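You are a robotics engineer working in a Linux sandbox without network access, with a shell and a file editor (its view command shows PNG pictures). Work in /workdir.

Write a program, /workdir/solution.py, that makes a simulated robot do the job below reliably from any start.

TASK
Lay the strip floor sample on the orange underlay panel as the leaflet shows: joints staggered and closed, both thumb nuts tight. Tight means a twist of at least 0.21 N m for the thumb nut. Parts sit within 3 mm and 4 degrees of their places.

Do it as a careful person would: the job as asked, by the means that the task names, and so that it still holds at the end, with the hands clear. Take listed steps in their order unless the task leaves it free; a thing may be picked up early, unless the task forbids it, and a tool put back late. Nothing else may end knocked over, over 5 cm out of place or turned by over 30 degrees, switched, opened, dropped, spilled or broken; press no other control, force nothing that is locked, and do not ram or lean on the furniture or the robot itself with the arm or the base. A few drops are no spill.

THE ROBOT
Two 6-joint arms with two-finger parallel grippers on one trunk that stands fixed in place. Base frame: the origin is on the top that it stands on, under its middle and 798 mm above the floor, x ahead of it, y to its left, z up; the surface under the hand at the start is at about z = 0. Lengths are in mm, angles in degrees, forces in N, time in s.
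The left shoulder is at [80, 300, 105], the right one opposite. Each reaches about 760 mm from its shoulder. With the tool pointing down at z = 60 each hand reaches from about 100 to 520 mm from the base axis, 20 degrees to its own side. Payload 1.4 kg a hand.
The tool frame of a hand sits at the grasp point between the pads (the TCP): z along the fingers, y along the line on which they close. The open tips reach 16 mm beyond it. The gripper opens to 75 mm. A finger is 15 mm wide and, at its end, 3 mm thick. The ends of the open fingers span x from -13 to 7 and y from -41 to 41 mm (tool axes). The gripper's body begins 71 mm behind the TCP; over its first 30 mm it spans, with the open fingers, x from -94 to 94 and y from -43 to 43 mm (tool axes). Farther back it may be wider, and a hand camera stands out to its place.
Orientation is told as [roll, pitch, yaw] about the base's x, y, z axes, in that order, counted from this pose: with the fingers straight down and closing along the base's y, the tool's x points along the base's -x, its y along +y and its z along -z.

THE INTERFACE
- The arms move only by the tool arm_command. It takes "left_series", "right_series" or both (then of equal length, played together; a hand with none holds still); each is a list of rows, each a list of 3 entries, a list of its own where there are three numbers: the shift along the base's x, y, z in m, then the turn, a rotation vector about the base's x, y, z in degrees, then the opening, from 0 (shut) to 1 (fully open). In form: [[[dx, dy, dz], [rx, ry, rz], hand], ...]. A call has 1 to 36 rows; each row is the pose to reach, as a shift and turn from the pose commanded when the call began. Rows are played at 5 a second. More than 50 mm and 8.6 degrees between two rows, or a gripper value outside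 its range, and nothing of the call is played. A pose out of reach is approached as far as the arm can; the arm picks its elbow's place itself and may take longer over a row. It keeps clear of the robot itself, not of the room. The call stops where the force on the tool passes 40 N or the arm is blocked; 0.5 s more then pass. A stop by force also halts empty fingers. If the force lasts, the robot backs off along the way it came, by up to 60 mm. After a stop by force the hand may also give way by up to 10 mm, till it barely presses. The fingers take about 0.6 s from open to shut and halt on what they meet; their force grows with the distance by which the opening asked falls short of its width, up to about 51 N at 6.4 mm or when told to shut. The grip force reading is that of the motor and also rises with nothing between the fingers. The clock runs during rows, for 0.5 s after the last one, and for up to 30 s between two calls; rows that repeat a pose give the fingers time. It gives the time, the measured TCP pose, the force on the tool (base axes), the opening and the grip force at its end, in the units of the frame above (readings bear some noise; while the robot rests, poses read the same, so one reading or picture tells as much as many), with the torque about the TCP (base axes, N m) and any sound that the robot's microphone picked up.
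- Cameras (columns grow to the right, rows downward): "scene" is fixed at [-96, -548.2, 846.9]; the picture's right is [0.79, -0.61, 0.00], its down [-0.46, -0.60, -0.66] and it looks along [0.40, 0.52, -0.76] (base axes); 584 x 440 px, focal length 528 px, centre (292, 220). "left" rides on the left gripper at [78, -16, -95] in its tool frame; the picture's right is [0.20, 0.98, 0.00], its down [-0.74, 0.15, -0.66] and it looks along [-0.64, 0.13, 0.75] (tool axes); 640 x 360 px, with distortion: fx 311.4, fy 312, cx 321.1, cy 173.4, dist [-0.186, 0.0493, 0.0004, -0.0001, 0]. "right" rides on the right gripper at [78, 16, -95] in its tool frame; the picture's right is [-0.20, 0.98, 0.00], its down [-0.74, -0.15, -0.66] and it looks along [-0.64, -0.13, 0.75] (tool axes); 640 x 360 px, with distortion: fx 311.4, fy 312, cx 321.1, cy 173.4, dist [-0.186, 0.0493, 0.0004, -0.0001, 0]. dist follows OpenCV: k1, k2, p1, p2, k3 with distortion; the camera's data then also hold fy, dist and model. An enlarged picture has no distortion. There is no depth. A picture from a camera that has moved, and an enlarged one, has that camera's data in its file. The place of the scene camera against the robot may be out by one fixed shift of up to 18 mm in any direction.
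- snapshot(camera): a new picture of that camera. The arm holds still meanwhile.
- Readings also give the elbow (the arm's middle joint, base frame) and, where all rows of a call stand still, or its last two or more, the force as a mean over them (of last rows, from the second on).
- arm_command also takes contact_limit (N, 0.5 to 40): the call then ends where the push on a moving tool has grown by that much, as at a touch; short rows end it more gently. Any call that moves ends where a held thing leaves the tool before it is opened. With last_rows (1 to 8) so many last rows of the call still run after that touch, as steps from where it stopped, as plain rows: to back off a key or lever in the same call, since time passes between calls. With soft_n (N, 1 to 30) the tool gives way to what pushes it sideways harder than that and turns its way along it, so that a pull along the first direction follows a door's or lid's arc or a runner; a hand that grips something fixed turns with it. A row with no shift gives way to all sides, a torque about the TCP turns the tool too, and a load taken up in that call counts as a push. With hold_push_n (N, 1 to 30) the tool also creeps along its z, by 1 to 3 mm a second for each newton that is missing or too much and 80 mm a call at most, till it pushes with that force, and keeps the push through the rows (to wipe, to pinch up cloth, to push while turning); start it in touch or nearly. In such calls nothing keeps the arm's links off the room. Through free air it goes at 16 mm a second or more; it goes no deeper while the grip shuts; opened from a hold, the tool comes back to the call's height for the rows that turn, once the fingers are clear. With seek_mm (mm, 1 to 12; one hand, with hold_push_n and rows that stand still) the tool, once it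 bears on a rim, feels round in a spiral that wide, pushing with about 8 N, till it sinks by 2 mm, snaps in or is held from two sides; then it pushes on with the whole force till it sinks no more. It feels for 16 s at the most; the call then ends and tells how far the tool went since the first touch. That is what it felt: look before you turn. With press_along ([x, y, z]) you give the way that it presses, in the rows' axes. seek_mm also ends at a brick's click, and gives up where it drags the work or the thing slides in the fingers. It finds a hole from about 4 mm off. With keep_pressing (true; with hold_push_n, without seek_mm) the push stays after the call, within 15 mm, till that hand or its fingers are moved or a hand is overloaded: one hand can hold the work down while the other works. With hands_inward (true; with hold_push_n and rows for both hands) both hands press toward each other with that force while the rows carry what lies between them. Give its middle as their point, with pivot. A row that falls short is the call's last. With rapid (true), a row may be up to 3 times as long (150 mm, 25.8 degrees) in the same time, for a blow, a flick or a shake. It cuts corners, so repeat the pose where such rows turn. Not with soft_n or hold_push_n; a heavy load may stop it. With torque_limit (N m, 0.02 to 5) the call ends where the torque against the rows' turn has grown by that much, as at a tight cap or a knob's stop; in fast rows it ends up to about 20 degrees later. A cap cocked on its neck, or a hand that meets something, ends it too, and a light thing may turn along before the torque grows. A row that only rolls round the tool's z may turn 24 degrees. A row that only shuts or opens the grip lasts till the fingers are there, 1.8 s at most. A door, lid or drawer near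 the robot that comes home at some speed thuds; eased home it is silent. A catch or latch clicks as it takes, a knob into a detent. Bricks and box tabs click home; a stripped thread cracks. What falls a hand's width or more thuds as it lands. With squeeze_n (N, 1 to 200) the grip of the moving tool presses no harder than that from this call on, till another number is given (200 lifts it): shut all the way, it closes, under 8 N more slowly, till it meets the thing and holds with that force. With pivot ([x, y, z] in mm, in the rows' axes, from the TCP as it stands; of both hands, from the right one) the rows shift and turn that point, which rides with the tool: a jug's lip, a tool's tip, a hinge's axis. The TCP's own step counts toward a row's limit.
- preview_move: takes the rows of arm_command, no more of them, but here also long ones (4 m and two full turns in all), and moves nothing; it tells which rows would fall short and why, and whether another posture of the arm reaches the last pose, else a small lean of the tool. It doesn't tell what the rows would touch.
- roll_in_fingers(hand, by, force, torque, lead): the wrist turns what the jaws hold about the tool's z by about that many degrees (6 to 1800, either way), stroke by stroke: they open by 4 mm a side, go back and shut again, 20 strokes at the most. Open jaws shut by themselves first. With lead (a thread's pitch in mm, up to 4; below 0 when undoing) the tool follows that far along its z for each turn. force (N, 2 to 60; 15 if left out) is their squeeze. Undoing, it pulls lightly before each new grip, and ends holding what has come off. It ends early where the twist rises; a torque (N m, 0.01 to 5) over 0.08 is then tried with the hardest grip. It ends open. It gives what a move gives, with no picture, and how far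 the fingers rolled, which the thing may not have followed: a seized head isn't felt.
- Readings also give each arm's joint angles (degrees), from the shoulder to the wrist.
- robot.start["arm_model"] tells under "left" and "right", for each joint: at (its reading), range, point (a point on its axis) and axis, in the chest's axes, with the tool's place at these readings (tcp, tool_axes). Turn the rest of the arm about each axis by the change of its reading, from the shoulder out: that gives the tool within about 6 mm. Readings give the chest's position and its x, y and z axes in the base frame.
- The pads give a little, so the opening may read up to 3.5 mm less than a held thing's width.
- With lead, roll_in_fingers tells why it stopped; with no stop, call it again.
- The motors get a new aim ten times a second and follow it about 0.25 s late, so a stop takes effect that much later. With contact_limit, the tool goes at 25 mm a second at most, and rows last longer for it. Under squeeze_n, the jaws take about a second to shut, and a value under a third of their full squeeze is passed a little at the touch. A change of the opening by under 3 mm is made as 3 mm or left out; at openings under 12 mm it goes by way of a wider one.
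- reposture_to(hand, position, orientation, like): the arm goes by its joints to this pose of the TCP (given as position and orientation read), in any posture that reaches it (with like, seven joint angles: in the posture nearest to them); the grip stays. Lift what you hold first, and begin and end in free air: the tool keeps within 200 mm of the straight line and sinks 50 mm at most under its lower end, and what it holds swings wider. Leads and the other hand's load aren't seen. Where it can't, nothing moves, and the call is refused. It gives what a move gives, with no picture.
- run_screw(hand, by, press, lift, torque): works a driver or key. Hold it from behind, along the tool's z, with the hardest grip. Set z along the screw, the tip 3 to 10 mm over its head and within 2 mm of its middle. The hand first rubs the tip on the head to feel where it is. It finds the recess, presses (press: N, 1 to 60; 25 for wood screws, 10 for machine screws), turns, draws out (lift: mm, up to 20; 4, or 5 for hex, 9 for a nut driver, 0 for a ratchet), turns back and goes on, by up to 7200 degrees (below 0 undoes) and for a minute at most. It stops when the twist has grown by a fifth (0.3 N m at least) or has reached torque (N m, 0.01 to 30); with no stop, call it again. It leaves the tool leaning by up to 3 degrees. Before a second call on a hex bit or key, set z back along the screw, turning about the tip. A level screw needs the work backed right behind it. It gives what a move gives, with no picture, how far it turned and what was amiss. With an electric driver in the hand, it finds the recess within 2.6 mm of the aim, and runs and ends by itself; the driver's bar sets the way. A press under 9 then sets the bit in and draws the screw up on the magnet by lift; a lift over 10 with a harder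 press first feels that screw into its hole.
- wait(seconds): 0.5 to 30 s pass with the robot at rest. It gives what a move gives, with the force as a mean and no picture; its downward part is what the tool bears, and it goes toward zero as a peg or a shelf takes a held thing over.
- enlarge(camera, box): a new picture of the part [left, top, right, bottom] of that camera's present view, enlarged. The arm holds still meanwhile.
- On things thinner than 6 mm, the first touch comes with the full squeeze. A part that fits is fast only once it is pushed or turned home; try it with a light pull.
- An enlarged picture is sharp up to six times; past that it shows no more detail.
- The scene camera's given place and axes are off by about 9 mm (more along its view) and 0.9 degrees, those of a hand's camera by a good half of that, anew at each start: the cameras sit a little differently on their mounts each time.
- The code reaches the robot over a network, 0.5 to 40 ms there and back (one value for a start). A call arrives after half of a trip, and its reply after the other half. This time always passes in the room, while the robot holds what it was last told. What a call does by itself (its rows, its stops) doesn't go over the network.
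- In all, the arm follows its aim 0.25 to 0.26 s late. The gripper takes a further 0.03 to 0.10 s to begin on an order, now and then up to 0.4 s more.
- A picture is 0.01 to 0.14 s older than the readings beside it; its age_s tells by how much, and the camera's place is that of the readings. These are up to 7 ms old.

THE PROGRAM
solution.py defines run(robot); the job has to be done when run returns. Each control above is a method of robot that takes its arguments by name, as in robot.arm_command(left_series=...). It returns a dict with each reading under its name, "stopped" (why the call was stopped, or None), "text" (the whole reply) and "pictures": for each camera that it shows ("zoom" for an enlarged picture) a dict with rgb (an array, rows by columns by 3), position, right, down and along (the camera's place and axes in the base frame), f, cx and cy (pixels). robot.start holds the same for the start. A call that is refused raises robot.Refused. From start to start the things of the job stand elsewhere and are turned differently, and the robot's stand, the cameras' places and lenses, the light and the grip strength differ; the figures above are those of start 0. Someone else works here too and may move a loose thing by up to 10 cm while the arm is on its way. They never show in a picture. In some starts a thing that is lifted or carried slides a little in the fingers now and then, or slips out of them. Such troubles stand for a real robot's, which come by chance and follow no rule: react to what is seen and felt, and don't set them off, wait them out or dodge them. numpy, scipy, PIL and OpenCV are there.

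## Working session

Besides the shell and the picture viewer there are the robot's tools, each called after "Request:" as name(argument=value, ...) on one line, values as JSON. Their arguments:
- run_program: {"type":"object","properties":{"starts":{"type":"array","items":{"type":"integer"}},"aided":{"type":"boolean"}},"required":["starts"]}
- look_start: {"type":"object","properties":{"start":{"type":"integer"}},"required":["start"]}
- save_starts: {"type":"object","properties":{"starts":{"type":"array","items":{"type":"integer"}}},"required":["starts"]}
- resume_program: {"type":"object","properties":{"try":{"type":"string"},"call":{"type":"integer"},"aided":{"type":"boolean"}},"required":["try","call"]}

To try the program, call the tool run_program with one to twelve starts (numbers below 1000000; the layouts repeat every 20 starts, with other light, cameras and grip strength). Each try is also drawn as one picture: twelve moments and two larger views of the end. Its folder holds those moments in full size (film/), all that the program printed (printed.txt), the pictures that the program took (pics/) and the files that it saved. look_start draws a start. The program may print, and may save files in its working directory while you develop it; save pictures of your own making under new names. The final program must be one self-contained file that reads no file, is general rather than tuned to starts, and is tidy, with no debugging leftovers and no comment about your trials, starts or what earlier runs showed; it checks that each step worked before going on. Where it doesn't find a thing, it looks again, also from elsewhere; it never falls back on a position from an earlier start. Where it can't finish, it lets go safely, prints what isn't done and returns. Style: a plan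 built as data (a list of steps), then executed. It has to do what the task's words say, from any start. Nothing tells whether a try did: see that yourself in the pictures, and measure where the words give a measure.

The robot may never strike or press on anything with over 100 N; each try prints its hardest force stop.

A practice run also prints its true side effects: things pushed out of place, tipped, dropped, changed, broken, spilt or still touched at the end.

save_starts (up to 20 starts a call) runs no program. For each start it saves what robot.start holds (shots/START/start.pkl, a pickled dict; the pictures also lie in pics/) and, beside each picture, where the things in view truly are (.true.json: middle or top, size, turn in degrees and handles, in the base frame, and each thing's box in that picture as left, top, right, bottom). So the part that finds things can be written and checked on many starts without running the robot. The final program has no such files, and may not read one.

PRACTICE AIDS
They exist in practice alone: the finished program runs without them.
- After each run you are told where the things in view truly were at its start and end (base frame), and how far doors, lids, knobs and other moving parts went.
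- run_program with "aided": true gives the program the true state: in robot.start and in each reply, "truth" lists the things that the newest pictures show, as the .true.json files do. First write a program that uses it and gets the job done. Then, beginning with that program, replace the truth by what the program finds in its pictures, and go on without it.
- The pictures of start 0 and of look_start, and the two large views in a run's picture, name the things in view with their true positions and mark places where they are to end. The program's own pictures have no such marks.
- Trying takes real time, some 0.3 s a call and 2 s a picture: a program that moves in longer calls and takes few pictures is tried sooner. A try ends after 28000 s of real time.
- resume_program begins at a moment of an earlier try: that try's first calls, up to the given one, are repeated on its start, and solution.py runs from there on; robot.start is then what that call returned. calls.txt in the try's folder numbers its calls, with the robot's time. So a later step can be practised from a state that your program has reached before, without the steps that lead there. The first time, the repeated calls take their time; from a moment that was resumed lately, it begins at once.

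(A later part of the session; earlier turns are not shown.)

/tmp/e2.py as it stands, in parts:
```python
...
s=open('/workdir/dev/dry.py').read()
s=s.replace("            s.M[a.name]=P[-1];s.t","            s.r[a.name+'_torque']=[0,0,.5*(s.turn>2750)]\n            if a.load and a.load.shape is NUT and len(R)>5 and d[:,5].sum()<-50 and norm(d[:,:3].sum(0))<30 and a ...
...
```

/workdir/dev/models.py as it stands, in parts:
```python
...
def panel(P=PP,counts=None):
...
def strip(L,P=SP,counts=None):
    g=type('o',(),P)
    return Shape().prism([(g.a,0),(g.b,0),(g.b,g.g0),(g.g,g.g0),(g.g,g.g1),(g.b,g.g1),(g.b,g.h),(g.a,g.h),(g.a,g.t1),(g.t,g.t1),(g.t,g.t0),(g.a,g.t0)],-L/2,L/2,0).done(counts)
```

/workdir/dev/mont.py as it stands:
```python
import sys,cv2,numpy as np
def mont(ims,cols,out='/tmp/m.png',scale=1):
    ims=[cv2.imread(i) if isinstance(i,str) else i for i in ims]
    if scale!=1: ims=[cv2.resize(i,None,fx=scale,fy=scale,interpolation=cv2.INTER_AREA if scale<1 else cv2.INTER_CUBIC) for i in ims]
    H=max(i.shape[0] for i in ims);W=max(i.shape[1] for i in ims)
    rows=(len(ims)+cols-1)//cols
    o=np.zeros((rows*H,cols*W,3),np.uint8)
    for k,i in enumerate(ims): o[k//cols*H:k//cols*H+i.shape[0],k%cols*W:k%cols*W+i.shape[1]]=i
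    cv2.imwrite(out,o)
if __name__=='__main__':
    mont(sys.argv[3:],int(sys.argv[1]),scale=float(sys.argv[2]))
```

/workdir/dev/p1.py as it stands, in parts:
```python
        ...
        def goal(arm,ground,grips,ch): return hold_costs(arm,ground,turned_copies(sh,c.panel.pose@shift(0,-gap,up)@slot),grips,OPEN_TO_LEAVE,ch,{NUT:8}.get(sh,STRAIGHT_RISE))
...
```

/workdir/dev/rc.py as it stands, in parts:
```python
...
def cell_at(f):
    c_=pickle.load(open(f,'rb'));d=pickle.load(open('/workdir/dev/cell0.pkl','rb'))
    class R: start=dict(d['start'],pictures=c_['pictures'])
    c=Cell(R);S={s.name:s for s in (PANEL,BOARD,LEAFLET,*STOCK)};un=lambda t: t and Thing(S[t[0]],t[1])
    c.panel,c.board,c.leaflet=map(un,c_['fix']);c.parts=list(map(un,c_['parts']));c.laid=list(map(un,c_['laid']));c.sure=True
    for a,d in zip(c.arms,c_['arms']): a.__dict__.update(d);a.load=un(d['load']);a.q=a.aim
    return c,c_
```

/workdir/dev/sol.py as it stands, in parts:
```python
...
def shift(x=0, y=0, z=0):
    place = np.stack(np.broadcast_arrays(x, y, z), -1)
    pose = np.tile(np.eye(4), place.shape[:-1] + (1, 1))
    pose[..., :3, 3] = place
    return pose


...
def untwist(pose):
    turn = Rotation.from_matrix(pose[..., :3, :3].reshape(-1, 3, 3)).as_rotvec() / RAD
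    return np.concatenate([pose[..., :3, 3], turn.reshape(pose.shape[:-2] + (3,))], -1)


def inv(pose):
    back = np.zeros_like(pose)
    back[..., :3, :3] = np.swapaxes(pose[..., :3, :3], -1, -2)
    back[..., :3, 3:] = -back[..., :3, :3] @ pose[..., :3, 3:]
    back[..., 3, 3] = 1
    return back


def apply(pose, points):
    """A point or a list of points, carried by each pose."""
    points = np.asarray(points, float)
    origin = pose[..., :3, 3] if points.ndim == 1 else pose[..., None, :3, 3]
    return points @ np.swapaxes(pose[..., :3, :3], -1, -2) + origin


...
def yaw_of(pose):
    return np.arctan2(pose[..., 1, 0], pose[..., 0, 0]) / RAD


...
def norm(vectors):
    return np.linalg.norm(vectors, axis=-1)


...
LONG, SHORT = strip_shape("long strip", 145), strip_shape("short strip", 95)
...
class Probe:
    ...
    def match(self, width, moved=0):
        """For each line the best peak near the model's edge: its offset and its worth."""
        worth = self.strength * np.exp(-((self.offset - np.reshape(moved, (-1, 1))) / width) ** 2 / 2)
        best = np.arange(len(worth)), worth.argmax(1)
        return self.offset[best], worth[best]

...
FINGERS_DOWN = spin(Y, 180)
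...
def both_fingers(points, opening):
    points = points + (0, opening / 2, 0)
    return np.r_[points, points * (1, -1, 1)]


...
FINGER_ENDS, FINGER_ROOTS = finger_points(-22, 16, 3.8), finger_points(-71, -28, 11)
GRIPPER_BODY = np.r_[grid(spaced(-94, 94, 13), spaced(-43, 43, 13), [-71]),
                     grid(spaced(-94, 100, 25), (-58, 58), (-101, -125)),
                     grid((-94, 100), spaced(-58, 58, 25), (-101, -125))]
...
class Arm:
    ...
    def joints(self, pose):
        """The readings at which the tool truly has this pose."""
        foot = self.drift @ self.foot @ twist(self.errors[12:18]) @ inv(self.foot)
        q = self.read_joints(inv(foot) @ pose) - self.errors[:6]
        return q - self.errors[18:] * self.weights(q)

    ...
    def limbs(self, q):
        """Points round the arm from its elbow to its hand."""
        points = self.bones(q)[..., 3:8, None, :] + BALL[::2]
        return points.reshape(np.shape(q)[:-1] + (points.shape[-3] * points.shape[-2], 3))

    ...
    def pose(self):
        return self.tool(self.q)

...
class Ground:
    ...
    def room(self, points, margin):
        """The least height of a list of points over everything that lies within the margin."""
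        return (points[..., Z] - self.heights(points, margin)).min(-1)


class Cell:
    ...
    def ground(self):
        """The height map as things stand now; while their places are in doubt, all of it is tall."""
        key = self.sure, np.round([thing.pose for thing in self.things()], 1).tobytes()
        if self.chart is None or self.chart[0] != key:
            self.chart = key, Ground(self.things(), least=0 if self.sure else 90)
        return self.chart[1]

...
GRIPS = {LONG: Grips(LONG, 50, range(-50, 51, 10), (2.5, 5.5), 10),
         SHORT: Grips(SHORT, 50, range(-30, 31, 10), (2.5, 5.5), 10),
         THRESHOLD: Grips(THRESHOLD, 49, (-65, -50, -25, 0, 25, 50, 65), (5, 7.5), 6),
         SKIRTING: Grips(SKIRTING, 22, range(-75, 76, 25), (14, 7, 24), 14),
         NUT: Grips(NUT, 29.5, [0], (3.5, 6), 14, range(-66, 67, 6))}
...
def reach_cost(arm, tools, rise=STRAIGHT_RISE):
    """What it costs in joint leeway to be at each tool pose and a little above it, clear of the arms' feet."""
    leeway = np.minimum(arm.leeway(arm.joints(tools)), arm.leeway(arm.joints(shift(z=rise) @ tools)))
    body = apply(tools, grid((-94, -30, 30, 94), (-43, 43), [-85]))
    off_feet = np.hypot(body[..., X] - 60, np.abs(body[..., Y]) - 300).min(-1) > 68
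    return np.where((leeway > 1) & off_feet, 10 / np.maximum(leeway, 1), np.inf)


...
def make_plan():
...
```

View /workdir/runs/023_start219/film.png

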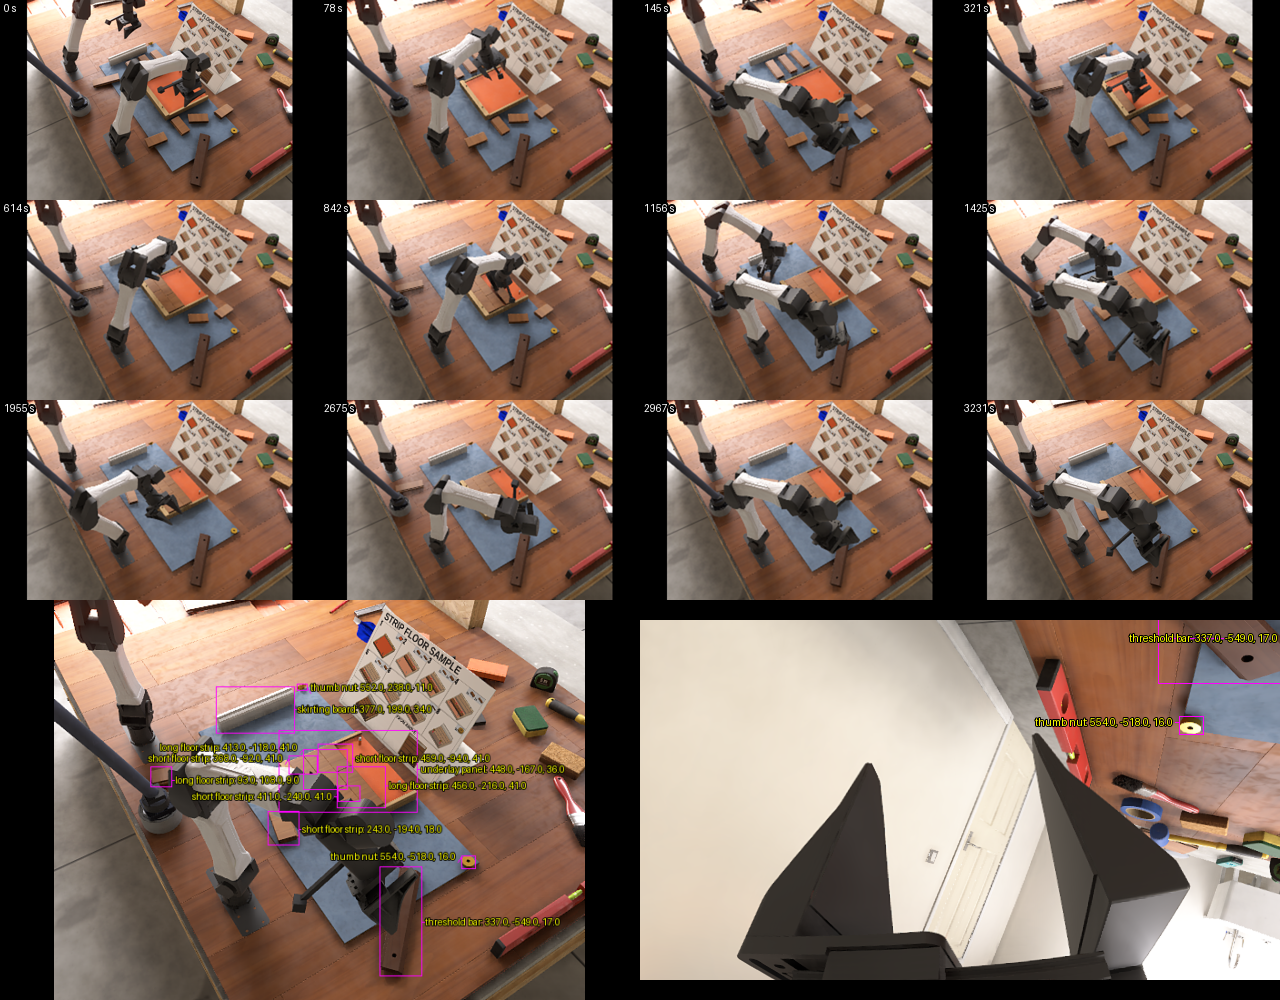

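```bash
cd /workdir; sed -n '1,77p' runs/023_start219/log.txt | cut -c1-900 | sed -E 's/ +/ /g; s/np.float64//g' | tail -40; cat dev/rc.py; cat dev/data.py; cat dev/dry.py
```

```text
learn right 0.9 272 [-2.53 1.88 0.23 0.47 0.74 -0.16]
learn right 0.87 252 [ 1.58 -0.21 -0.24 -0.17 0.3 -0.16]
learn right 0.94 107 [ 0.61 -1. -0.47 -0.05 -0.11 -0.07]
learn right 0.88 246 [ 1. -0.61 0.92 -0.39 0.02 -0.41]
learn right 0.89 265 [-0.66 -1.43 1.21 -0.27 -0.35 -0.22]
learn right 0.94 173 [ 0.36 -0.14 -0.41 -0.3 0.16 -0.04]
learn right 0.9 300 [-0.12 -0.08 2.81 -0.2 0.07 -0.15]
learn right 0.88 257 [-1.65 -0.01 -1.27 -0.09 0.16 0.04]
learn right 0.87 278 [ 0.33 0.82 0.13 -0.04 -0.05 0.18]
learn left 0.0 0 [0. 0. 0. 0. 0. 0.]
learn left 0.84 266 [-3.11 1.4 -0.93 0.04 0.08 -0.12]
learn left 0.84 185 [ 0.67 -1.21 -2.55 -0.35 -0.33 0.17]
learn left 0.89 188 [-0.45 -0.09 0.52 0.09 0.03 0.03]
learn left 0.9 96 [ 0.03 -0.98 -0.54 0.02 0.24 0.01]
learn left 0.86 103 [-0.83 0.72 0.68 -0.01 0.3 -0.1 ]
learn left 0.86 238 [-1.8 -0.74 -1.06 -0.23 0.06 -0.15]
learn left 0.84 282 [-0.09 0.63 -0.1 0.13 0.3 -0.1 ]
learn left 0.89 216 [ 0.97 0.01 -0.4 -0.01 0.38 0.06]
learn left 0.86 290 [-0.16 0.35 -0.23 -0.18 0.05 -0.04]
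learn left 0.86 288 [ 1.31 -1.43 0.32 -0.09 0.1 0.27]
learn left 0.85 318 [-0.03 0.27 -0.25 0.11 -0.26 -0.11]
learn right 0.94 211 [-0.11 -0.24 0.64 -0.02 -0.08 0.05]
learn right 0.88 404 [ 0.04 -0.86 -0.92 -0.1 -0.12 -0.01]
learn right 0.92 251 [ 1.02 -0.01 -1. -0.16 -0.27 0.03]
learn right 0.91 281 [-0.45 0.16 0.54 0.37 0.36 0. ]
learn right 0.88 269 [ 1. -0.22 -0.62 -0.09 0.3 -0.04]
learn right 0.93 135 [ 1.23 -0.91 -1.4 0.07 -0.23 0.04]
learn right 0.88 262 [-0.29 0.26 0.03 -0.02 0.21 -0.08]
learn right 0.89 278 [-0.6 -0.15 0.46 -0.03 -0.1 -0.14]
learn right 0.94 185 [ 0.48 0.04 -0.25 -0.28 0.01 -0.01]
learn right 0.9 311 [-0.18 0.33 0.85 -0.03 0.09 -0.08]
learn right 0.88 278 [-0.62 -0.18 -0.22 -0.08 0.03 0.05]
learn right 0.87 293 [ 0.09 0.6 0.06 -0.02 -0.03 0.16]
misses [ 5.34 3.85 1.14 6.8 1.78 4.87 1.5 15.03 2.5 1. 2.94 3.13 2.59 2.23 2.95 1.67 3.24 1.91 2.24 1.71 2.23] [ 2.44 0.54 -0.36 2.32 1.99 -0.05 -1.1 1.87 0.44 -0.71 -0.42 -0.34 2.17 3. -2.46 0.23 -1.02 0.06 0. 0.02 0.03 0.2 0.49 0.02 3.14 0.27 -1.01 -5.86
 0.23 2.48 4.29 2.38 1.67 0.46 0.15 0.06 -2.18 -3.02 1.67 -0.08 -0.55 0.07 0. 0.01 0.11 0.16 0.61 0.03 54.79 -15.94 4.54]
board 0.74 [ 406.92 -128.59 0.2 ] -86.95348101970275
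leaflet [0.72 0.7 0.68 0.66 0.5 0.53 0.42 0.47] [635.14 -47.02 3.71] -85.3887768219423
[1] refind panel s0.79 e[0.83 0.8 ] n1582 [ 0.42 -0.07 -0.08 -0.01 0.05 -0.04] t 111.0
stock [('ski', 374.0, 220.0, 33.0, 3, (0.72)), ('lon', 523.0, 115.0, 18.0, -86, (0.79)), ('lon', 187.0, 106.0, 15.0, -13, (0.78)), ('lon', 359.0, 106.0, 19.0, -88, (0.76)), ('lon', 441.0, 110.0, 18.0, -87, (0.74)), ('thr', 373.0, -531.0, 16.0, 46, (0.76)), ('sho', 617.0, -372.0, 17.0, -168, (0.8)), ('sho', 484.0, -345.0, 18.0, 153, (0.77)), ('sho', 383.0, -342.0, 17.0, -86, (0.75)), ('sho', 248.0, -353.0, 17.0, 175, (0.74)), ('thu', 590.0, -489.0, 14.0, 90, (0.81)), ('thu', 547.0, 268.0, 12.0, -92, (0.78))]
CHECKPOINT call 64 row 1, left strip t 127.7
from data import *
def cell_at(f):
    c_=pickle.load(open(f,'rb'));d=pickle.load(open('/workdir/dev/cell0.pkl','rb'))
    class R: start=dict(d['start'],pictures=c_['pictures'])
    c=Cell(R);S={s.name:s for s in (PANEL,BOARD,LEAFLET,*STOCK)};un=lambda t: t and Thing(S[t[0]],t[1])
    c.panel,c.board,c.leaflet=map(un,c_['fix']);c.parts=list(map(un,c_['parts']));c.laid=list(map(un,c_['laid']));c.sure=True
    for a,d in zip(c.arms,c_['arms']): a.__dict__.update(d);a.load=un(d['load']);a.q=a.aim
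    return c,c_
import pickle,glob,json,numpy as np,sol,re
from sol import *
from mont import mont
def load(run):
    if isinstance(run,int): run=sorted(glob.glob(f'/workdir/runs/*_start{run}/survey.pkl'))[-1]
    d=pickle.load(open(run,'rb'))
    class R: start=d['start'];Refused=KeyError
    c=Cell(R);c.panel=Thing(PANEL,d['panel'])
    for a,e in zip(c.arms,d['errors']): a.errors=e
    V=[]
    for v in d['views']:
        a=c.arms[v['arm']=='right'];w=View(v['pic'],a.camera(v['q']));w.arm,w.q=a,v['q'];w.cover(a.blinds(),2);V.append(w)
    return c,V,d
AB={'long floor strip':LONG,'short floor strip':SHORT,'skirting board':SKIRTING,'threshold bar':THRESHOLD,'thumb nut':NUT,'blue work board':BOARD,'strip floor leaflet':LEAFLET}
def truth(n,panel):
    T={}
    for c in ['scene','left','right']:
        for t in json.load(open(f'/workdir/shots/{n%20}/pics/000_{c}.true.json'))['things']: T[t['name'],tuple(t['centre'])]=t
    p=[t for t in T.values() if t['name']=='underlay panel'][0]
    G=levelled(panel,0)@inv(flat(p['centre'][0],p['centre'][1],0,p['yaw']))
    return [(AB[t['name']],apply(G,t['centre']),t['yaw']+yaw_of(G),t['tilt']) for t in T.values() if t['name'] in AB]
def crops(things,views,n=4,size=200,scale=2,others=()):
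    ims=[]
    for v in best_views(things[0],views,n):
        px=v.pixels(things[0].corners);cx=(px.min(0)+px.max(0))/2;r=max((px.max(0)-px.min(0)).max()/2+10,30);s=size*scale/2/r
        im=dev.draw(v,things,s,others=others)
        M=np.float32([[1,0,size*scale/2-cx[0]*s],[0,1,size*scale/2-cx[1]*s]]);ims.append(cv2.warpAffine(im,M,(size*scale,)*2))
    return ims+[np.zeros((size*scale,size*scale,3),np.uint8)]*(n-len(ims))
def cached(n):
    d=pickle.load(open(f'/workdir/dev/cell{n%20}.pkl','rb'))
    class R: start=d['start'];Refused=KeyError
    c=Cell(R);S={s.name:s for s in (PANEL,BOARD,LEAFLET,*STOCK)};T=[Thing(S[a],p) for a,p in d['things']]
    c.panel,c.board,c.leaflet=T[:3];c.parts=T[3:]
    for a,e in zip(c.arms,d['errors']): a.errors=e
    return c
# dry run of the plan: perfect kinematics, stubbed vision
import sys,os,time,traceback
os.makedirs('/tmp/dry',exist_ok=True)
from data import *
import sol
os.chdir('/tmp/dry')
from fake import Fake
class Dry(Fake):
    class Refused(Exception): pass
    def __init__(s,cell):
        s.start=cell.robot.start;s.r=dict(s.start);s.t=100;s.cell=cell;s.n=0;s.pics=0;s.turn=0;s.prev=None
        s.M={a.name:a.read_pose(cell.parking(a)) for a in cell.arms}
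        for a in cell.arms: a.robot=s;a.aim=cell.parking(a);a.take_note(s.rep());a.calibrated=True
        cell.robot=s
    def arm_command(s,**k):
        s.n+=1;stopped=None
        for a in s.cell.arms:
            R=k.get(a.name+'_series')
            if not R: continue
            assert 1<=len(R)<=36 and all(0<=r[2]<=1 for r in R)
            P=[s.M[a.name]]+[stepped(s.M[a.name],np.r_[np.array(r[0])*1000,r[1]]) for r in R]
            d=between(np.array(P[:-1]),np.array(P[1:]));f=3 if k.get('rapid') else 1
            assert norm(d[:,:3]).max()<50*f and norm(d[:,3:]).max()<8.6*f,d
            if 'torque_limit' in k:
                i=int((s.turn+np.cumsum(-d[:,5])<2800).sum());s.turn+=-d[:i,5].sum()
                if i<len(R): stopped='torque';P=P[:i+1]
            s.r[a.name+'_torque']=[0,0,.5*(s.turn>2750)]
            if a.load and a.load.shape is NUT and len(R)>5 and d[:,5].sum()<-50 and norm(d[:,:3].sum(0))<30 and a.pose[2,3]<90: s.caught=a.name
            if not a.load and getattr(s,'caught',0)==a.name: s.caught=None
            s.M[a.name]=P[-1];s.t+=len(R)*.2+.5
            w=R[-1][2]*75;T=a.tool(a.read_joints(P[-1]))
            if a.load: w=max(w,a.grip_width-.8)
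            else:
                for p in s.cell.parts:
                    l=apply(inv(p.pose)@T,(0,0,12))
                    if (l>p.shape.low-3).all() and (l<p.shape.high+3).all() and s.r[a.name+'_width']>15:
                        w=max(w,28.7 if p.shape is NUT else np.abs((inv(p.pose)@T)[:3,1]).round()@(p.shape.high-p.shape.low)-.8)
                o=s.cell.other(a)
                if o.load and norm(o.pose[:3,3]-T[:3,3])<200: w=max(w,21)
            s.r[a.name+'_width']=w
        if len(s.cell.laid)!=s.prev: s.prev=len(s.cell.laid);s.turn=0
        return dict(s.rep(),stopped=stopped)
    def snapshot(s,camera): s.pics+=1;return s.start
def fit(thing,views,spread,others=(),effort=1):
    thing.score,thing.ends,thing.seen=.9,[.9,.9],100
    if thing.shape is NUT and rb.turn>2600 and (inv(c.panel.pose)@thing.pose)[2,3]>38: thing.pose=shift(z=40.2-(inv(c.panel.pose)@thing.pose)[2,3])@thing.pose
    return thing
sol.fit=fit;sol.look_again=lambda thing,*a: fit(Thing(thing.shape,thing.pose),0,0)
def stock(cell,views=()): cell.sure=True
sol.take_stock=stock
V='-v' in sys.argv
def say(*a):
    if V or a[0] in('TROUBLE',) or (a[0]=='move' and a[4]) or a[0] in ('strokes','sighting') and '-q' not in sys.argv: print('  ',*a[:3 if a[0]=='strokes' else 5 if a[0]=='move' and not V else 99])
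dev.say=say;dev.note=dev.truth=dev.checkpoint=dev.motion=lambda *a,**k:0
_glide=Arm.glide
def glide(a,goal,speed=70.,shake=0.):
    m=_glide(a,goal,speed,shake)
    return m+(0,0,6,0,0,0) if getattr(rb,'caught',0)==a.name and speed==20 else m
Arm.glide=glide
_route=Cell.route
def route(c,arm,start,goal):
    r=_route(c,arm,start,goal)
    if r is None and '-r' in sys.argv:
        for q in (start,goal):
            print('      q',q.round(),arm.tool(q)[:3,3].round(),'room3',c.headroom(arm,q,3).round(),'gap',c.gap(arm,q).round(),[(round(arm.tool(w[-1])[2,3]),round(c.headroom(arm,w[-1])),round(c.headroom(arm,w[-1],5))) for w in c.ascents(arm,q)])
    return r
Cell.route=route
skip=[int(a[2:]) for a in sys.argv if a.startswith('-s')]
for n in [int(a) for a in sys.argv[1:] if a.isdigit()]:
    c=cached(n);c.sure=True;rb=Dry(c);t=time.time();print('layout',n)
    for i,step in enumerate(make_plan()):
        if skip and i<skip[0]:
            p=[p for p in c.parts if p.shape is step.shape][0];p.pose=c.panel.pose@step.place;accept(c,p);continue
        try: make_room(c,step.shape,step.place);step.action(c,step.shape,step.place)
        except Trouble as e:
            print('   FAIL',step.name,e)
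            if V: traceback.print_exc()
            held=[a for a in c.arms if a.load]
            for a in held: c.parts.append(a.load);a.load=None
            P=[p for p in c.parts if p.shape is step.shape]
            if P: p=P[-1];p.pose=c.panel.pose@step.place;accept(c,p)
    print('   calls',rb.n,'pics',rb.pics,'t',round(rb.t),'cpu',round(time.time()-t))
```

```bash
cd /workdir/dev; export OMP_NUM_THREADS=1 OPENBLAS_NUM_THREADS=1; sed -i 's/class R: start=dict(d\[.start.\],pictures=c_\[.pictures.\])/class R: start=dict(d["start"],pictures=c_["pictures"]);Refused=KeyError/' rc.py; cat > t1.py <<'E'
from rc import *
c,k=cell_at('/workdir/runs/023_start219/ck_0461.pkl')
print(c.panel.pose[:3,3],yaw_of(c.panel.pose),c.leaflet.pose[:3,3],yaw_of(c.leaflet.pose))
st=make_plan()[6];goal=c.panel.pose@shift(y=-14)@st.place
print(goal[:3,3],yaw_of(goal))
G=GRIPS[SHORT];g=c.ground()
for a in c.arms:
    tools=goal@G.poses[~G.rough]
    r=reach_cost(a,tools);print(a.name,np.isfinite(r).sum())
    t=tools[np.isfinite(r)]
    if not len(t): continue
    ends=apply(t,np.concatenate([both_fingers(FINGER_ENDS,o) for o in (50,54)]))
    roots,body=apply(t,both_fingers(FINGER_ROOTS,54)),apply(t,GRIPPER_BODY)
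    X_=np.c_[untwist(inv(goal)@t@inv(FINGERS_DOWN))[:,[0,2]],np.degrees(np.arcsin((inv(goal)@t)[:,0,2])),g.room(ends,1),g.room(roots,5),g.room(body,10),g.room(a.limbs(a.joints(t)),18)]
    print(X_[::4].round())
E
python3 t1.py; grep -A14 "^true\|start" ../runs/023_start219/printed.txt | head -30
```

```text
[ 463.2  -142.26    9.  ] 91.96151018560481 [635.14 -47.02   3.71] -85.3887768219423
[ 534.04 -212.38   31.2 ] 91.96151018560481
left 0
right 20
[[ 25.  20.  36.   2.  20.  33.  76.]
 [  4.  22.  30. -17.   7.  50.  46.]
 [ 14.  19.  30. -17.   4.  47.  31.]
 [ 13.  21.  36. -17.   1.  42.  35.]
 [ 23.  18.  36. -15. -11.  32.  21.]]
```

```bash
cd /workdir/runs/023_start219; python3 ../../dev/mont.py 3 0.55 n052_* n054_* n055_* n057_* n058_* n060_* n061_* n063_* n074_*
```

```text
(no output)
```

View /tmp/m.png

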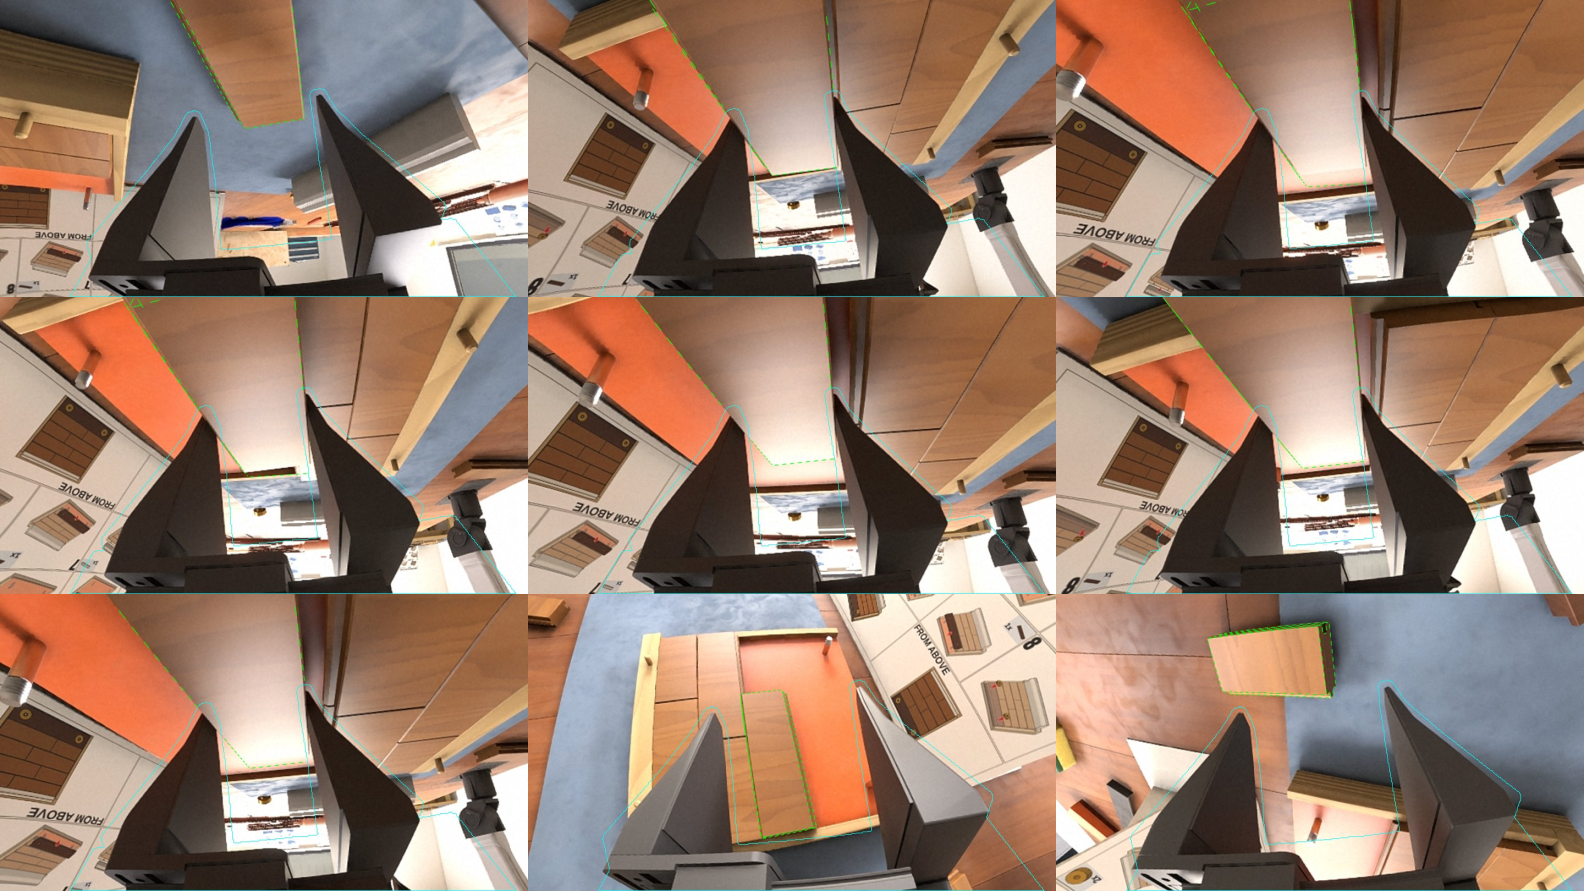

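```bash
cd /workdir; python3 - <<'E'
import re,glob,numpy as np
for f in sorted(glob.glob('runs/023_*/log.txt')):
    print(f)
    S={}
    for l in open(f):
        m=re.match(r'\[(\d+)\] (\w+) (.*?) s([\d.]+) e(\[.*?\]|\S+) n(\d+) \[(.*?)\]',l)
        if not m: continue
        v=np.array(m[7].split(),float);S.setdefault(m[2],[]).append(float(m[4]))
        if m[2]=='held' and (np.linalg.norm(v[:3])>2.6 or np.abs(v[3:5]).max()>2.5 or float(m[4])<.6): print('   ',re.sub(' +',' ',l.strip()))
    print('  ',{k:np.round(np.percentile(v,[0,10,50]),2).tolist() for k,v in S.items()})
E
```

```text
runs/023_start209/log.txt
    [71] held long strip s0.83 e[0.37 0.62] n58 [ 3.11 -0.04 -0.23 -0. -2.33 -0.13] t 784.5
    [94] held skirting s0.86 e[0.33 0.74] n19 [-2.2 1.6 -2.19 0.11 -1.5 0.36] t 1171.7
   {'refind': [0.71, 0.74, 0.77], 'inspect': [0.3, 0.56, 0.79], 'last': [0.72, 0.82, 0.91], 'panel': [0.64, 0.79, 0.86], 'held': [0.69, 0.77, 0.86], 'laid': [0.7, 0.7, 0.78], 'stud': [0.62, 0.64, 0.72], 'nut': [0.78, 0.83, 0.84]}
runs/023_start214/log.txt
    [6] held long strip s0.86 e[0.77 0.73] n75 [-0.4 0.11 -0.11 0.48 2.64 -0.24] t 155.1
    [66] held short strip s0.74 e[0.8 0.69] n50 [-3.28 -4.5 -0.23 -1.31 0.82 0.46] t 641.8
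    [93] held skirting s0.67 e[0.33 0.67] n21 [ 0.93 -0.08 2.93 0.32 -0.84 0.01] t 934.5
   {'refind': [0.7, 0.72, 0.82], 'inspect': [0.19, 0.62, 0.76], 'last': [0.2, 0.6, 0.88], 'panel': [0.72, 0.81, 0.84], 'held': [0.67, 0.74, 0.85], 'laid': [0.71, 0.72, 0.8], 'stud': [0.77, 0.78, 0.84], 'nut': [0.79, 0.8, 0.84]}
runs/023_start216/log.txt
    [70] held long strip s0.90 e[0.33 0.76] n49 [-0.33 -0.15 2.31 -0.62 8.49 0.24] t 801.6
    [86] held skirting s0.74 e[0.81 0.31] n88 [ 2.02 1.02 -1.34 0.33 -0.26 0.26] t 917.9
   {'refind': [0.66, 0.71, 0.76], 'inspect': [0.65, 0.69, 0.79], 'last': [0.66, 0.76, 0.9], 'panel': [0.5, 0.72, 0.86], 'held': [0.65, 0.74, 0.86], 'laid': [0.68, 0.72, 0.8]}
runs/023_start217/log.txt
    [74] held skirting s0.83 e[0.33 0.5 ] n70 [ 1.25 0.69 -13.72 0.58 1.89 0.12] t 865.5
   {'refind': [0.76, 0.76, 0.78], 'inspect': [0.57, 0.65, 0.8], 'last': [0.79, 0.84, 0.92], 'panel': [0.77, 0.8, 0.85], 'held': [0.77, 0.8, 0.85], 'laid': [0.73, 0.76, 0.82], 'stud': [0.74, 0.75, 0.8], 'nut': [0.82, 0.82, 0.86]}
runs/023_start218/log.txt
    [95] held skirting s0.91 e[0.33 0.47] n82 [-0.21 0.03 -3.75 0.24 -0.29 0.11] t 1104.6
    [125] held thumb nut s0.88 e[0.33 0.33] n36 [ 0.09 -0.07 0.78 0.25 3.73 -0. ] t 1532.3
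   {'refind': [0.71, 0.74, 0.81], 'inspect': [0.53, 0.65, 0.8], 'last': [0.67, 0.81, 0.86], 'panel': [0.77, 0.82, 0.86], 'held': [0.81, 0.83, 0.88], 'laid': [0.65, 0.71, 0.81], 'stud': [0.74, 0.75, 0.78], 'nut': [0.79, 0.8, 0.83]}
runs/023_start219/log.txt
    [54] held long strip s0.80 e[0.33 0.81] n46 [ 1.28 1.76 -0.57 1.08 -2.86 -0.13] t 800.1
    [55] held long strip s0.73 e[0.33 0.53] n61 [18.65 0.7 1.68 3.81 -1.45 0.39] t 812.6
    [58] held long strip s0.85 e[0.33 0.52] n32 [-13.59 -0.68 -0.41 -2.55 3.88 0.17] t 831.2
    [133] held short strip s0.91 e[0.87 0.79] n67 [ 0.11 1.42 -0.36 0.57 4.05 0.14] t 1870.2
    [210] held short strip s0.66 e[0.7 0.8] n56 [ 0.12 -3.48 -0.02 0.93 0.27 -0.16] t 3068.1
   {'refind': [0.7, 0.72, 0.76], 'inspect': [0.26, 0.61, 0.74], 'last': [0.68, 0.81, 0.89], 'panel': [0.82, 0.83, 0.87], 'held': [0.66, 0.79, 0.87], 'laid': [0.81, 0.82, 0.85]}
```

```bash
cd /workdir; f(){ sed -n "$2" runs/023_start$1/log.txt | sed -E 's/ +/ /g; s/np.float64//g' | cut -c1-330; echo ------; }; f 217 '152,172p;416,432p'; f 218 '114,179p'
```

```text
CHECKPOINT call 137 row 2, left strip t 280.5
STEP row 2, left strip
move short strip left 2.6 False [ -2.14 0. 19.88 0. -18. 0. ]
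[18] inspect short strip s0.83 e[0.8 0.83] n223 [ 0.33 1.63 1.17 2.6 -0.87 0.03] t 295.3
move short strip left 2.5 False [ -2.14 0. 19.88 0. -18. 0. ]
[19] last short strip s0.92 e[0.69 0.71] n70 [-1.64 0.21 0.03 -0.19 -0.07 0.16] t 298.7
 glide left [-0.22 1.16 -3.11 -0.14 0.11 -0.05] [0.0, -1.5, 0.0]
 glide left [-2.33 -0.49 -1.44 -0.02 -0.07 -0.17] [0.1, -3.0, -0.3]
 settle left [ 0.1 0.94 -0.94 -0.16 -0.04 0.16]
 settle left [ 0.32 -0.1 1.72 -0.23 -0.1 0.18]
 settle left [ 0.14 0.86 -2.98 0.32 -0.05 -0.04]
TROUBLE row 2, left strip the fingers don't get down round the short strip
[20] refind panel s0.76 e[0.83 0.68] n1411 [-0.41 -0.6 0.5 0.09 -0.2 0.08] t 360.1
stock [('lon', 201.0, 161.0, 18.0, 60, (0.74)), ('lon', 425.0, 142.0, 15.0, -88, (0.7)), ('lon', 507.0, 144.0, 15.0, -88, (0.72)), ('thr', 377.0, -413.0, 17.0, 1, (0.76)), ('sho', 184.0, -159.0, 17.0, -144, (0.73)), ('sho', 219.0, -311.0, 17.0, -69, (0.79)), ('sho', 447.0, -476.0, 17.0, -1, (0.72)), ('thu', 573.0, -379.0, 13.0, 
move short strip left 4.3 False [-12.14 0. 19.88 0. -18. 0. ]
[21] inspect short strip s0.82 e[0.82 0.78] n199 [-0.3 0.52 0.91 -0.8 0.72 -0.14] t 385.0
move short strip left 4.1 False [-12.14 0. 19.88 0. -18. 0. ]
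[22] last short strip s0.91 e[0.84 0.71] n86 [-0.73 0.48 -0.63 0.18 -0.18 0.15] t 387.4
 glide left [ 1.01 -0.48 2.96 -0.42 -0.07 0.09] [-1.5, 2.9, -0.9]
 glide left [ 0.19 -0.57 1.32 -0.2 -0.04 0.04] [-0.2, 0.8, 0.2]
 settle left [ 0.26 -0.06 0.49 -0.05 0.08 0.01]
CHECKPOINT call 455 threshold bar t 926.0
STEP threshold bar
move threshold bar right 4.7 False [66. 0. 21. 0. 0. 0.]
[83] inspect threshold bar s0.86 e[0.74 0.76] n320 [-0.3 -0.41 -0.48 -1.21 -0.19 -0.06] t 936.1
move threshold bar right 4.6 False [52.04 0. 21.43 0. 6. 0. ]
[84] last threshold bar s0.94 e[0.33 0.79] n76 [ 0.18 0.54 -0.02 0.03 0.13 0.22] t 940.0
 glide right [-0.12 -1.81 -7.23 0.63 0.93 -0.34] [0.4, 0.6, 0.0]
 glide right [-0.59 -1.51 -6.01 0.43 0.83 -0.62] [-1.7, 0.2, 0.5]
TROUBLE threshold bar the fingers don't get down round the threshold bar
[85] refind panel s0.79 e[0.73 0.77] n864 [ 1.25 0.68 -1.05 0.16 0.26 -0.33] t 988.8
stock [('thr', 377.0, -413.0, 16.0, 1, (0.85)), ('thu', 574.0, -380.0, 13.0, -180, (0.79)), ('thu', 581.0, 188.0, 7.0, 0, (0.7))]
move threshold bar right 5.8 False [66. 0. 21. 0. 0. 0.]
[86] inspect threshold bar s0.82 e[0.84 0.83] n356 [-0.73 -0.63 0.05 0.3 -0.32 -0.02] t 997.4
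move threshold bar right 5.5 False [66. 0. 21. 0. 0. 0.]
[87] last threshold bar s0.94 e[0.33 0.79] n70 [ 0.74 1.23 -0.05 -0.13 0.31 0.15] t 1000.7
 glide right [ 0.77 0.76 -1.53 -0.24 0.04 0.07] [-1.0, 1.3, -0.9]
 glide right [ 0.23 0.24 1.84 -0.04 -0.06 0.07] [1.4, -0.3, 0.5]
------
CHECKPOINT call 98 row 1, right strip t 202.1
STEP row 1, right strip
move short strip right 7.4 False [-15.07 0. 22.56 0. -36. 0. ]
[9] inspect short strip s0.76 e[0.83 0.73] n200 [-0.41 1.13 -1.42 4.24 -0.09 0.15] t 216.7
move short strip right 7.1 False [-15.07 0. 22.56 0. -36. 0. ]
[10] last short strip s0.81 e[0.77 0.57] n69 [-0.65 -0.03 -0.49 -0.32 0.34 0.2 ] t 220.4
 glide right [ 0.69 0.37 -1.62 -0.12 -0.04 0.15] [0.0, -0.2, -0.4]
 glide right [-0.32 0.46 -0.55 0.19 0.02 0.09] [0.4, -1.0, 0.9]
width 48.8 59.7
 glide right [ 1.35 2.78 3.55 0.57 -0.36 0.09] [-0.4, 0.3, -0.1]
sighting 1.03 [ 25. -25. 25.]
[11] panel panel s0.85 e[0.33 0.8 ] n133 [ 0.64 -0.58 -0.25 -0.01 -0.05 -0.42] t 231.7
[12] held short strip s0.89 e[0.88 0.78] n53 [ 0.07 0.55 -1.06 1.84 0.17 0.44] t 231.7
[13] held short strip s0.88 e[0.88 0.76] n53 [ 0.01 -0.04 -0.11 0.03 0.12 -0.14] t 233.9
 glide right [ 0.06 -0.75 -0.14 -0.15 -0.02 -0.02] [-0.3, -0.6, 0.9]
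 glide right [ 0.53 1.11 3.61 0.23 -0.09 -0.01] [0.0, -0.5, 0.0]
move short strip left 2.4 False [ -3.15 0. 19.96 0. -24. 0. ]
[14] inspect short strip s0.82 e[0.83 0.75] n155 [ 0.99 3.25 -0.72 -0.33 -0.11 -0.52] t 249.8
move short strip left 2.4 False [ -3.15 0. 19.96 0. -24. 0. ]
[15] last short strip s0.88 e[0.71 0.79] n61 [-0.2 -0.8 -0. -0.32 -0.18 -0.41] t 254.0
 glide left [-0.15 -1.17 -1.55 0.09 -0.07 -0.38] [1.4, -2.0, 0.5]
 glide left [ 1.75 0.07 0.02 -0.18 -0.06 -0.2 ] [0.8, -0.4, 0.1]
 settle left [ 0.14 0.17 -1.58 0.08 0.04 0.02]
 settle left [-0.04 -1.15 1.06 -0.12 -0.03 0.14]
 settle left [-1.1 -0.03 -0.03 0.18 0.14 -0.05]
width 49.1 60.2
 glide left [ 0.95 -0.66 4.37 -0.52 -0.51 0.09] [-0.3, -0.1, -1.5]
sighting 0.93 [ -0. -25. 40.]
[16] panel panel s0.88 e[0.33 0.86] n124 [ 1.34 0.32 0.25 -0.18 -0.22 -0.23] t 270.3
[17] held short strip s0.83 e[0.82 0.75] n69 [ 0.78 -0.09 0.36 -0.17 0.04 0.19] t 270.3
 glide left [ 0.95 -0.61 3.29 -0.28 -0.45 -0.25] [1.8, -0.3, -0.7]
 settle left [ 0.87 -0. 0.76 -0.11 -0.45 0.03]
 settle left [ 0.52 0.4 1.99 -0.1 -0.15 0.13]
 settle left [ 1.06 -0.83 0.49 -0.01 -0.25 -0.03]
 glide left [-0.88 0.23 0.06 -0.04 0.33 -0.18] [-0.4, -0.3, -0.6]
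 glide left [-1.67 -0.05 -1.78 0.05 0.43 -0.15] [0.1, -0.5, 0.8]
[18] held short strip s0.85 e[0.76 0.73] n52 [-0.46 -0.17 0.19 -0.08 1.25 -0.09] t 288.0
down at [-0.64 -0.15 0.99 -0.14 0.82 0.06]
 glide left [-0.91 0.02 -0.41 0.19 0.29 -0.02] [4.9, -2.5, 1.1]
push left 60 [ 0. -26.06 23.36 -23.51 -23.51 -87.75]
 glide left [-1.27 0.81 -2.78 0.56 -0.17 -0.05] [-0.1, -0.7, -0.3]
 settle left [-1.96 -0.92 -2.13 0.44 -0.25 0.09]
 settle left [ 0.1 -0.11 1.9 0.06 -0.26 0.07]
 settle left [ 0.04 0.76 -3.27 -0.03 0.09 0.07]
TROUBLE row 1, right strip the fingers don't get down beside the short strip
[19] refind panel s0.81 e[0.74 0.9 ] n1701 [-0.18 0.39 0.42 -0.07 0.04 0.1 ] t 351.5
stock [('ski', 358.0, 360.0, 32.0, -18, (0.77)), ('lon', 451.0, 226.0, 15.0, -92, (0.79)), ('lon', 533.0, 223.0, 16.0, -91, (0.82)), ('lon', 205.0, 164.0, 15.0, -93, (0.84)), ('thr', 363.0, -379.0, 17.0, -29, (0.67)), ('sho', 200.0, -235.0, 17.0, -5, (0.71)), ('sho', 312.0, -171.0, 17.0, -174, (0.74)), ('sho', 513.0, -240.0, 17.
push left 72 [ 0. -26.06 23.36 -23.51 -23.51 -87.75]
 glide left [-0.14 -0.58 1.7 -0.03 -0.14 -0.07] [-1.5, 0.9, -0.1]
 settle left [-0.28 0.55 -1.96 0.07 0.03 -0.06]
 settle left [ 1.22 0.74 0.92 -0.12 -0.24 -0.12]
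 settle left [-0.24 -0.67 -0.62 -0.04 -0.05 -0.02]
 glide left [-0.56 2.88 -0.65 0.53 0.29 0.27] [-0.7, -0.5, 0.8]
 glide left [-0.24 0.21 -0.33 0.26 0.19 0.2 ] [-3.3, 1.3, -1.7]
[20] panel panel s0.85 e[0.8 0.92] n305 [-0.15 -0.35 -0.3 0.3 -0.01 -0.14] t 381.1
[21] laid short strip s0.71 e[0.64 0.73] n59 [0.49 1.1 0.01 0. 0.01 0.58] t 381.1
laid at [0.92 1.1 0.01 0. 0.01 0.58]
push left 72 [ 0. -26.06 23.36 -23.51 -23.51 -87.75]
 glide left [-0.72 0.19 -1.06 0.17 0.35 0.1 ] [1.4, -0.5, 0.8]
 settle left [ 0.17 0.5 0.22 -0.02 0.08 0.14]
 glide left [ 0.23 4.95 2.54 0.83 -0.23 0.29] [-0.1, -0.8, 0.4]
 glide left [ 0.69 0.66 1.55 0.46 -0.24 0.17] [-4.7, 2.0, -1.6]
[22] panel panel s0.86 e[0.9 0.9] n301 [ 0.19 0.13 -0.58 -0.16 -0.37 -0.03] t 397.6
[23] laid short strip s0.81 e[0.76 0.57] n66 [ 0.81 -0.24 0.02 -0.02 0.01 0.12] t 397.6
laid at [ 1.73 -0.24 0.02 -0.02 0.01 0.12]
CHECKPOINT call 195 row 2, left strip t 398.7
------
```

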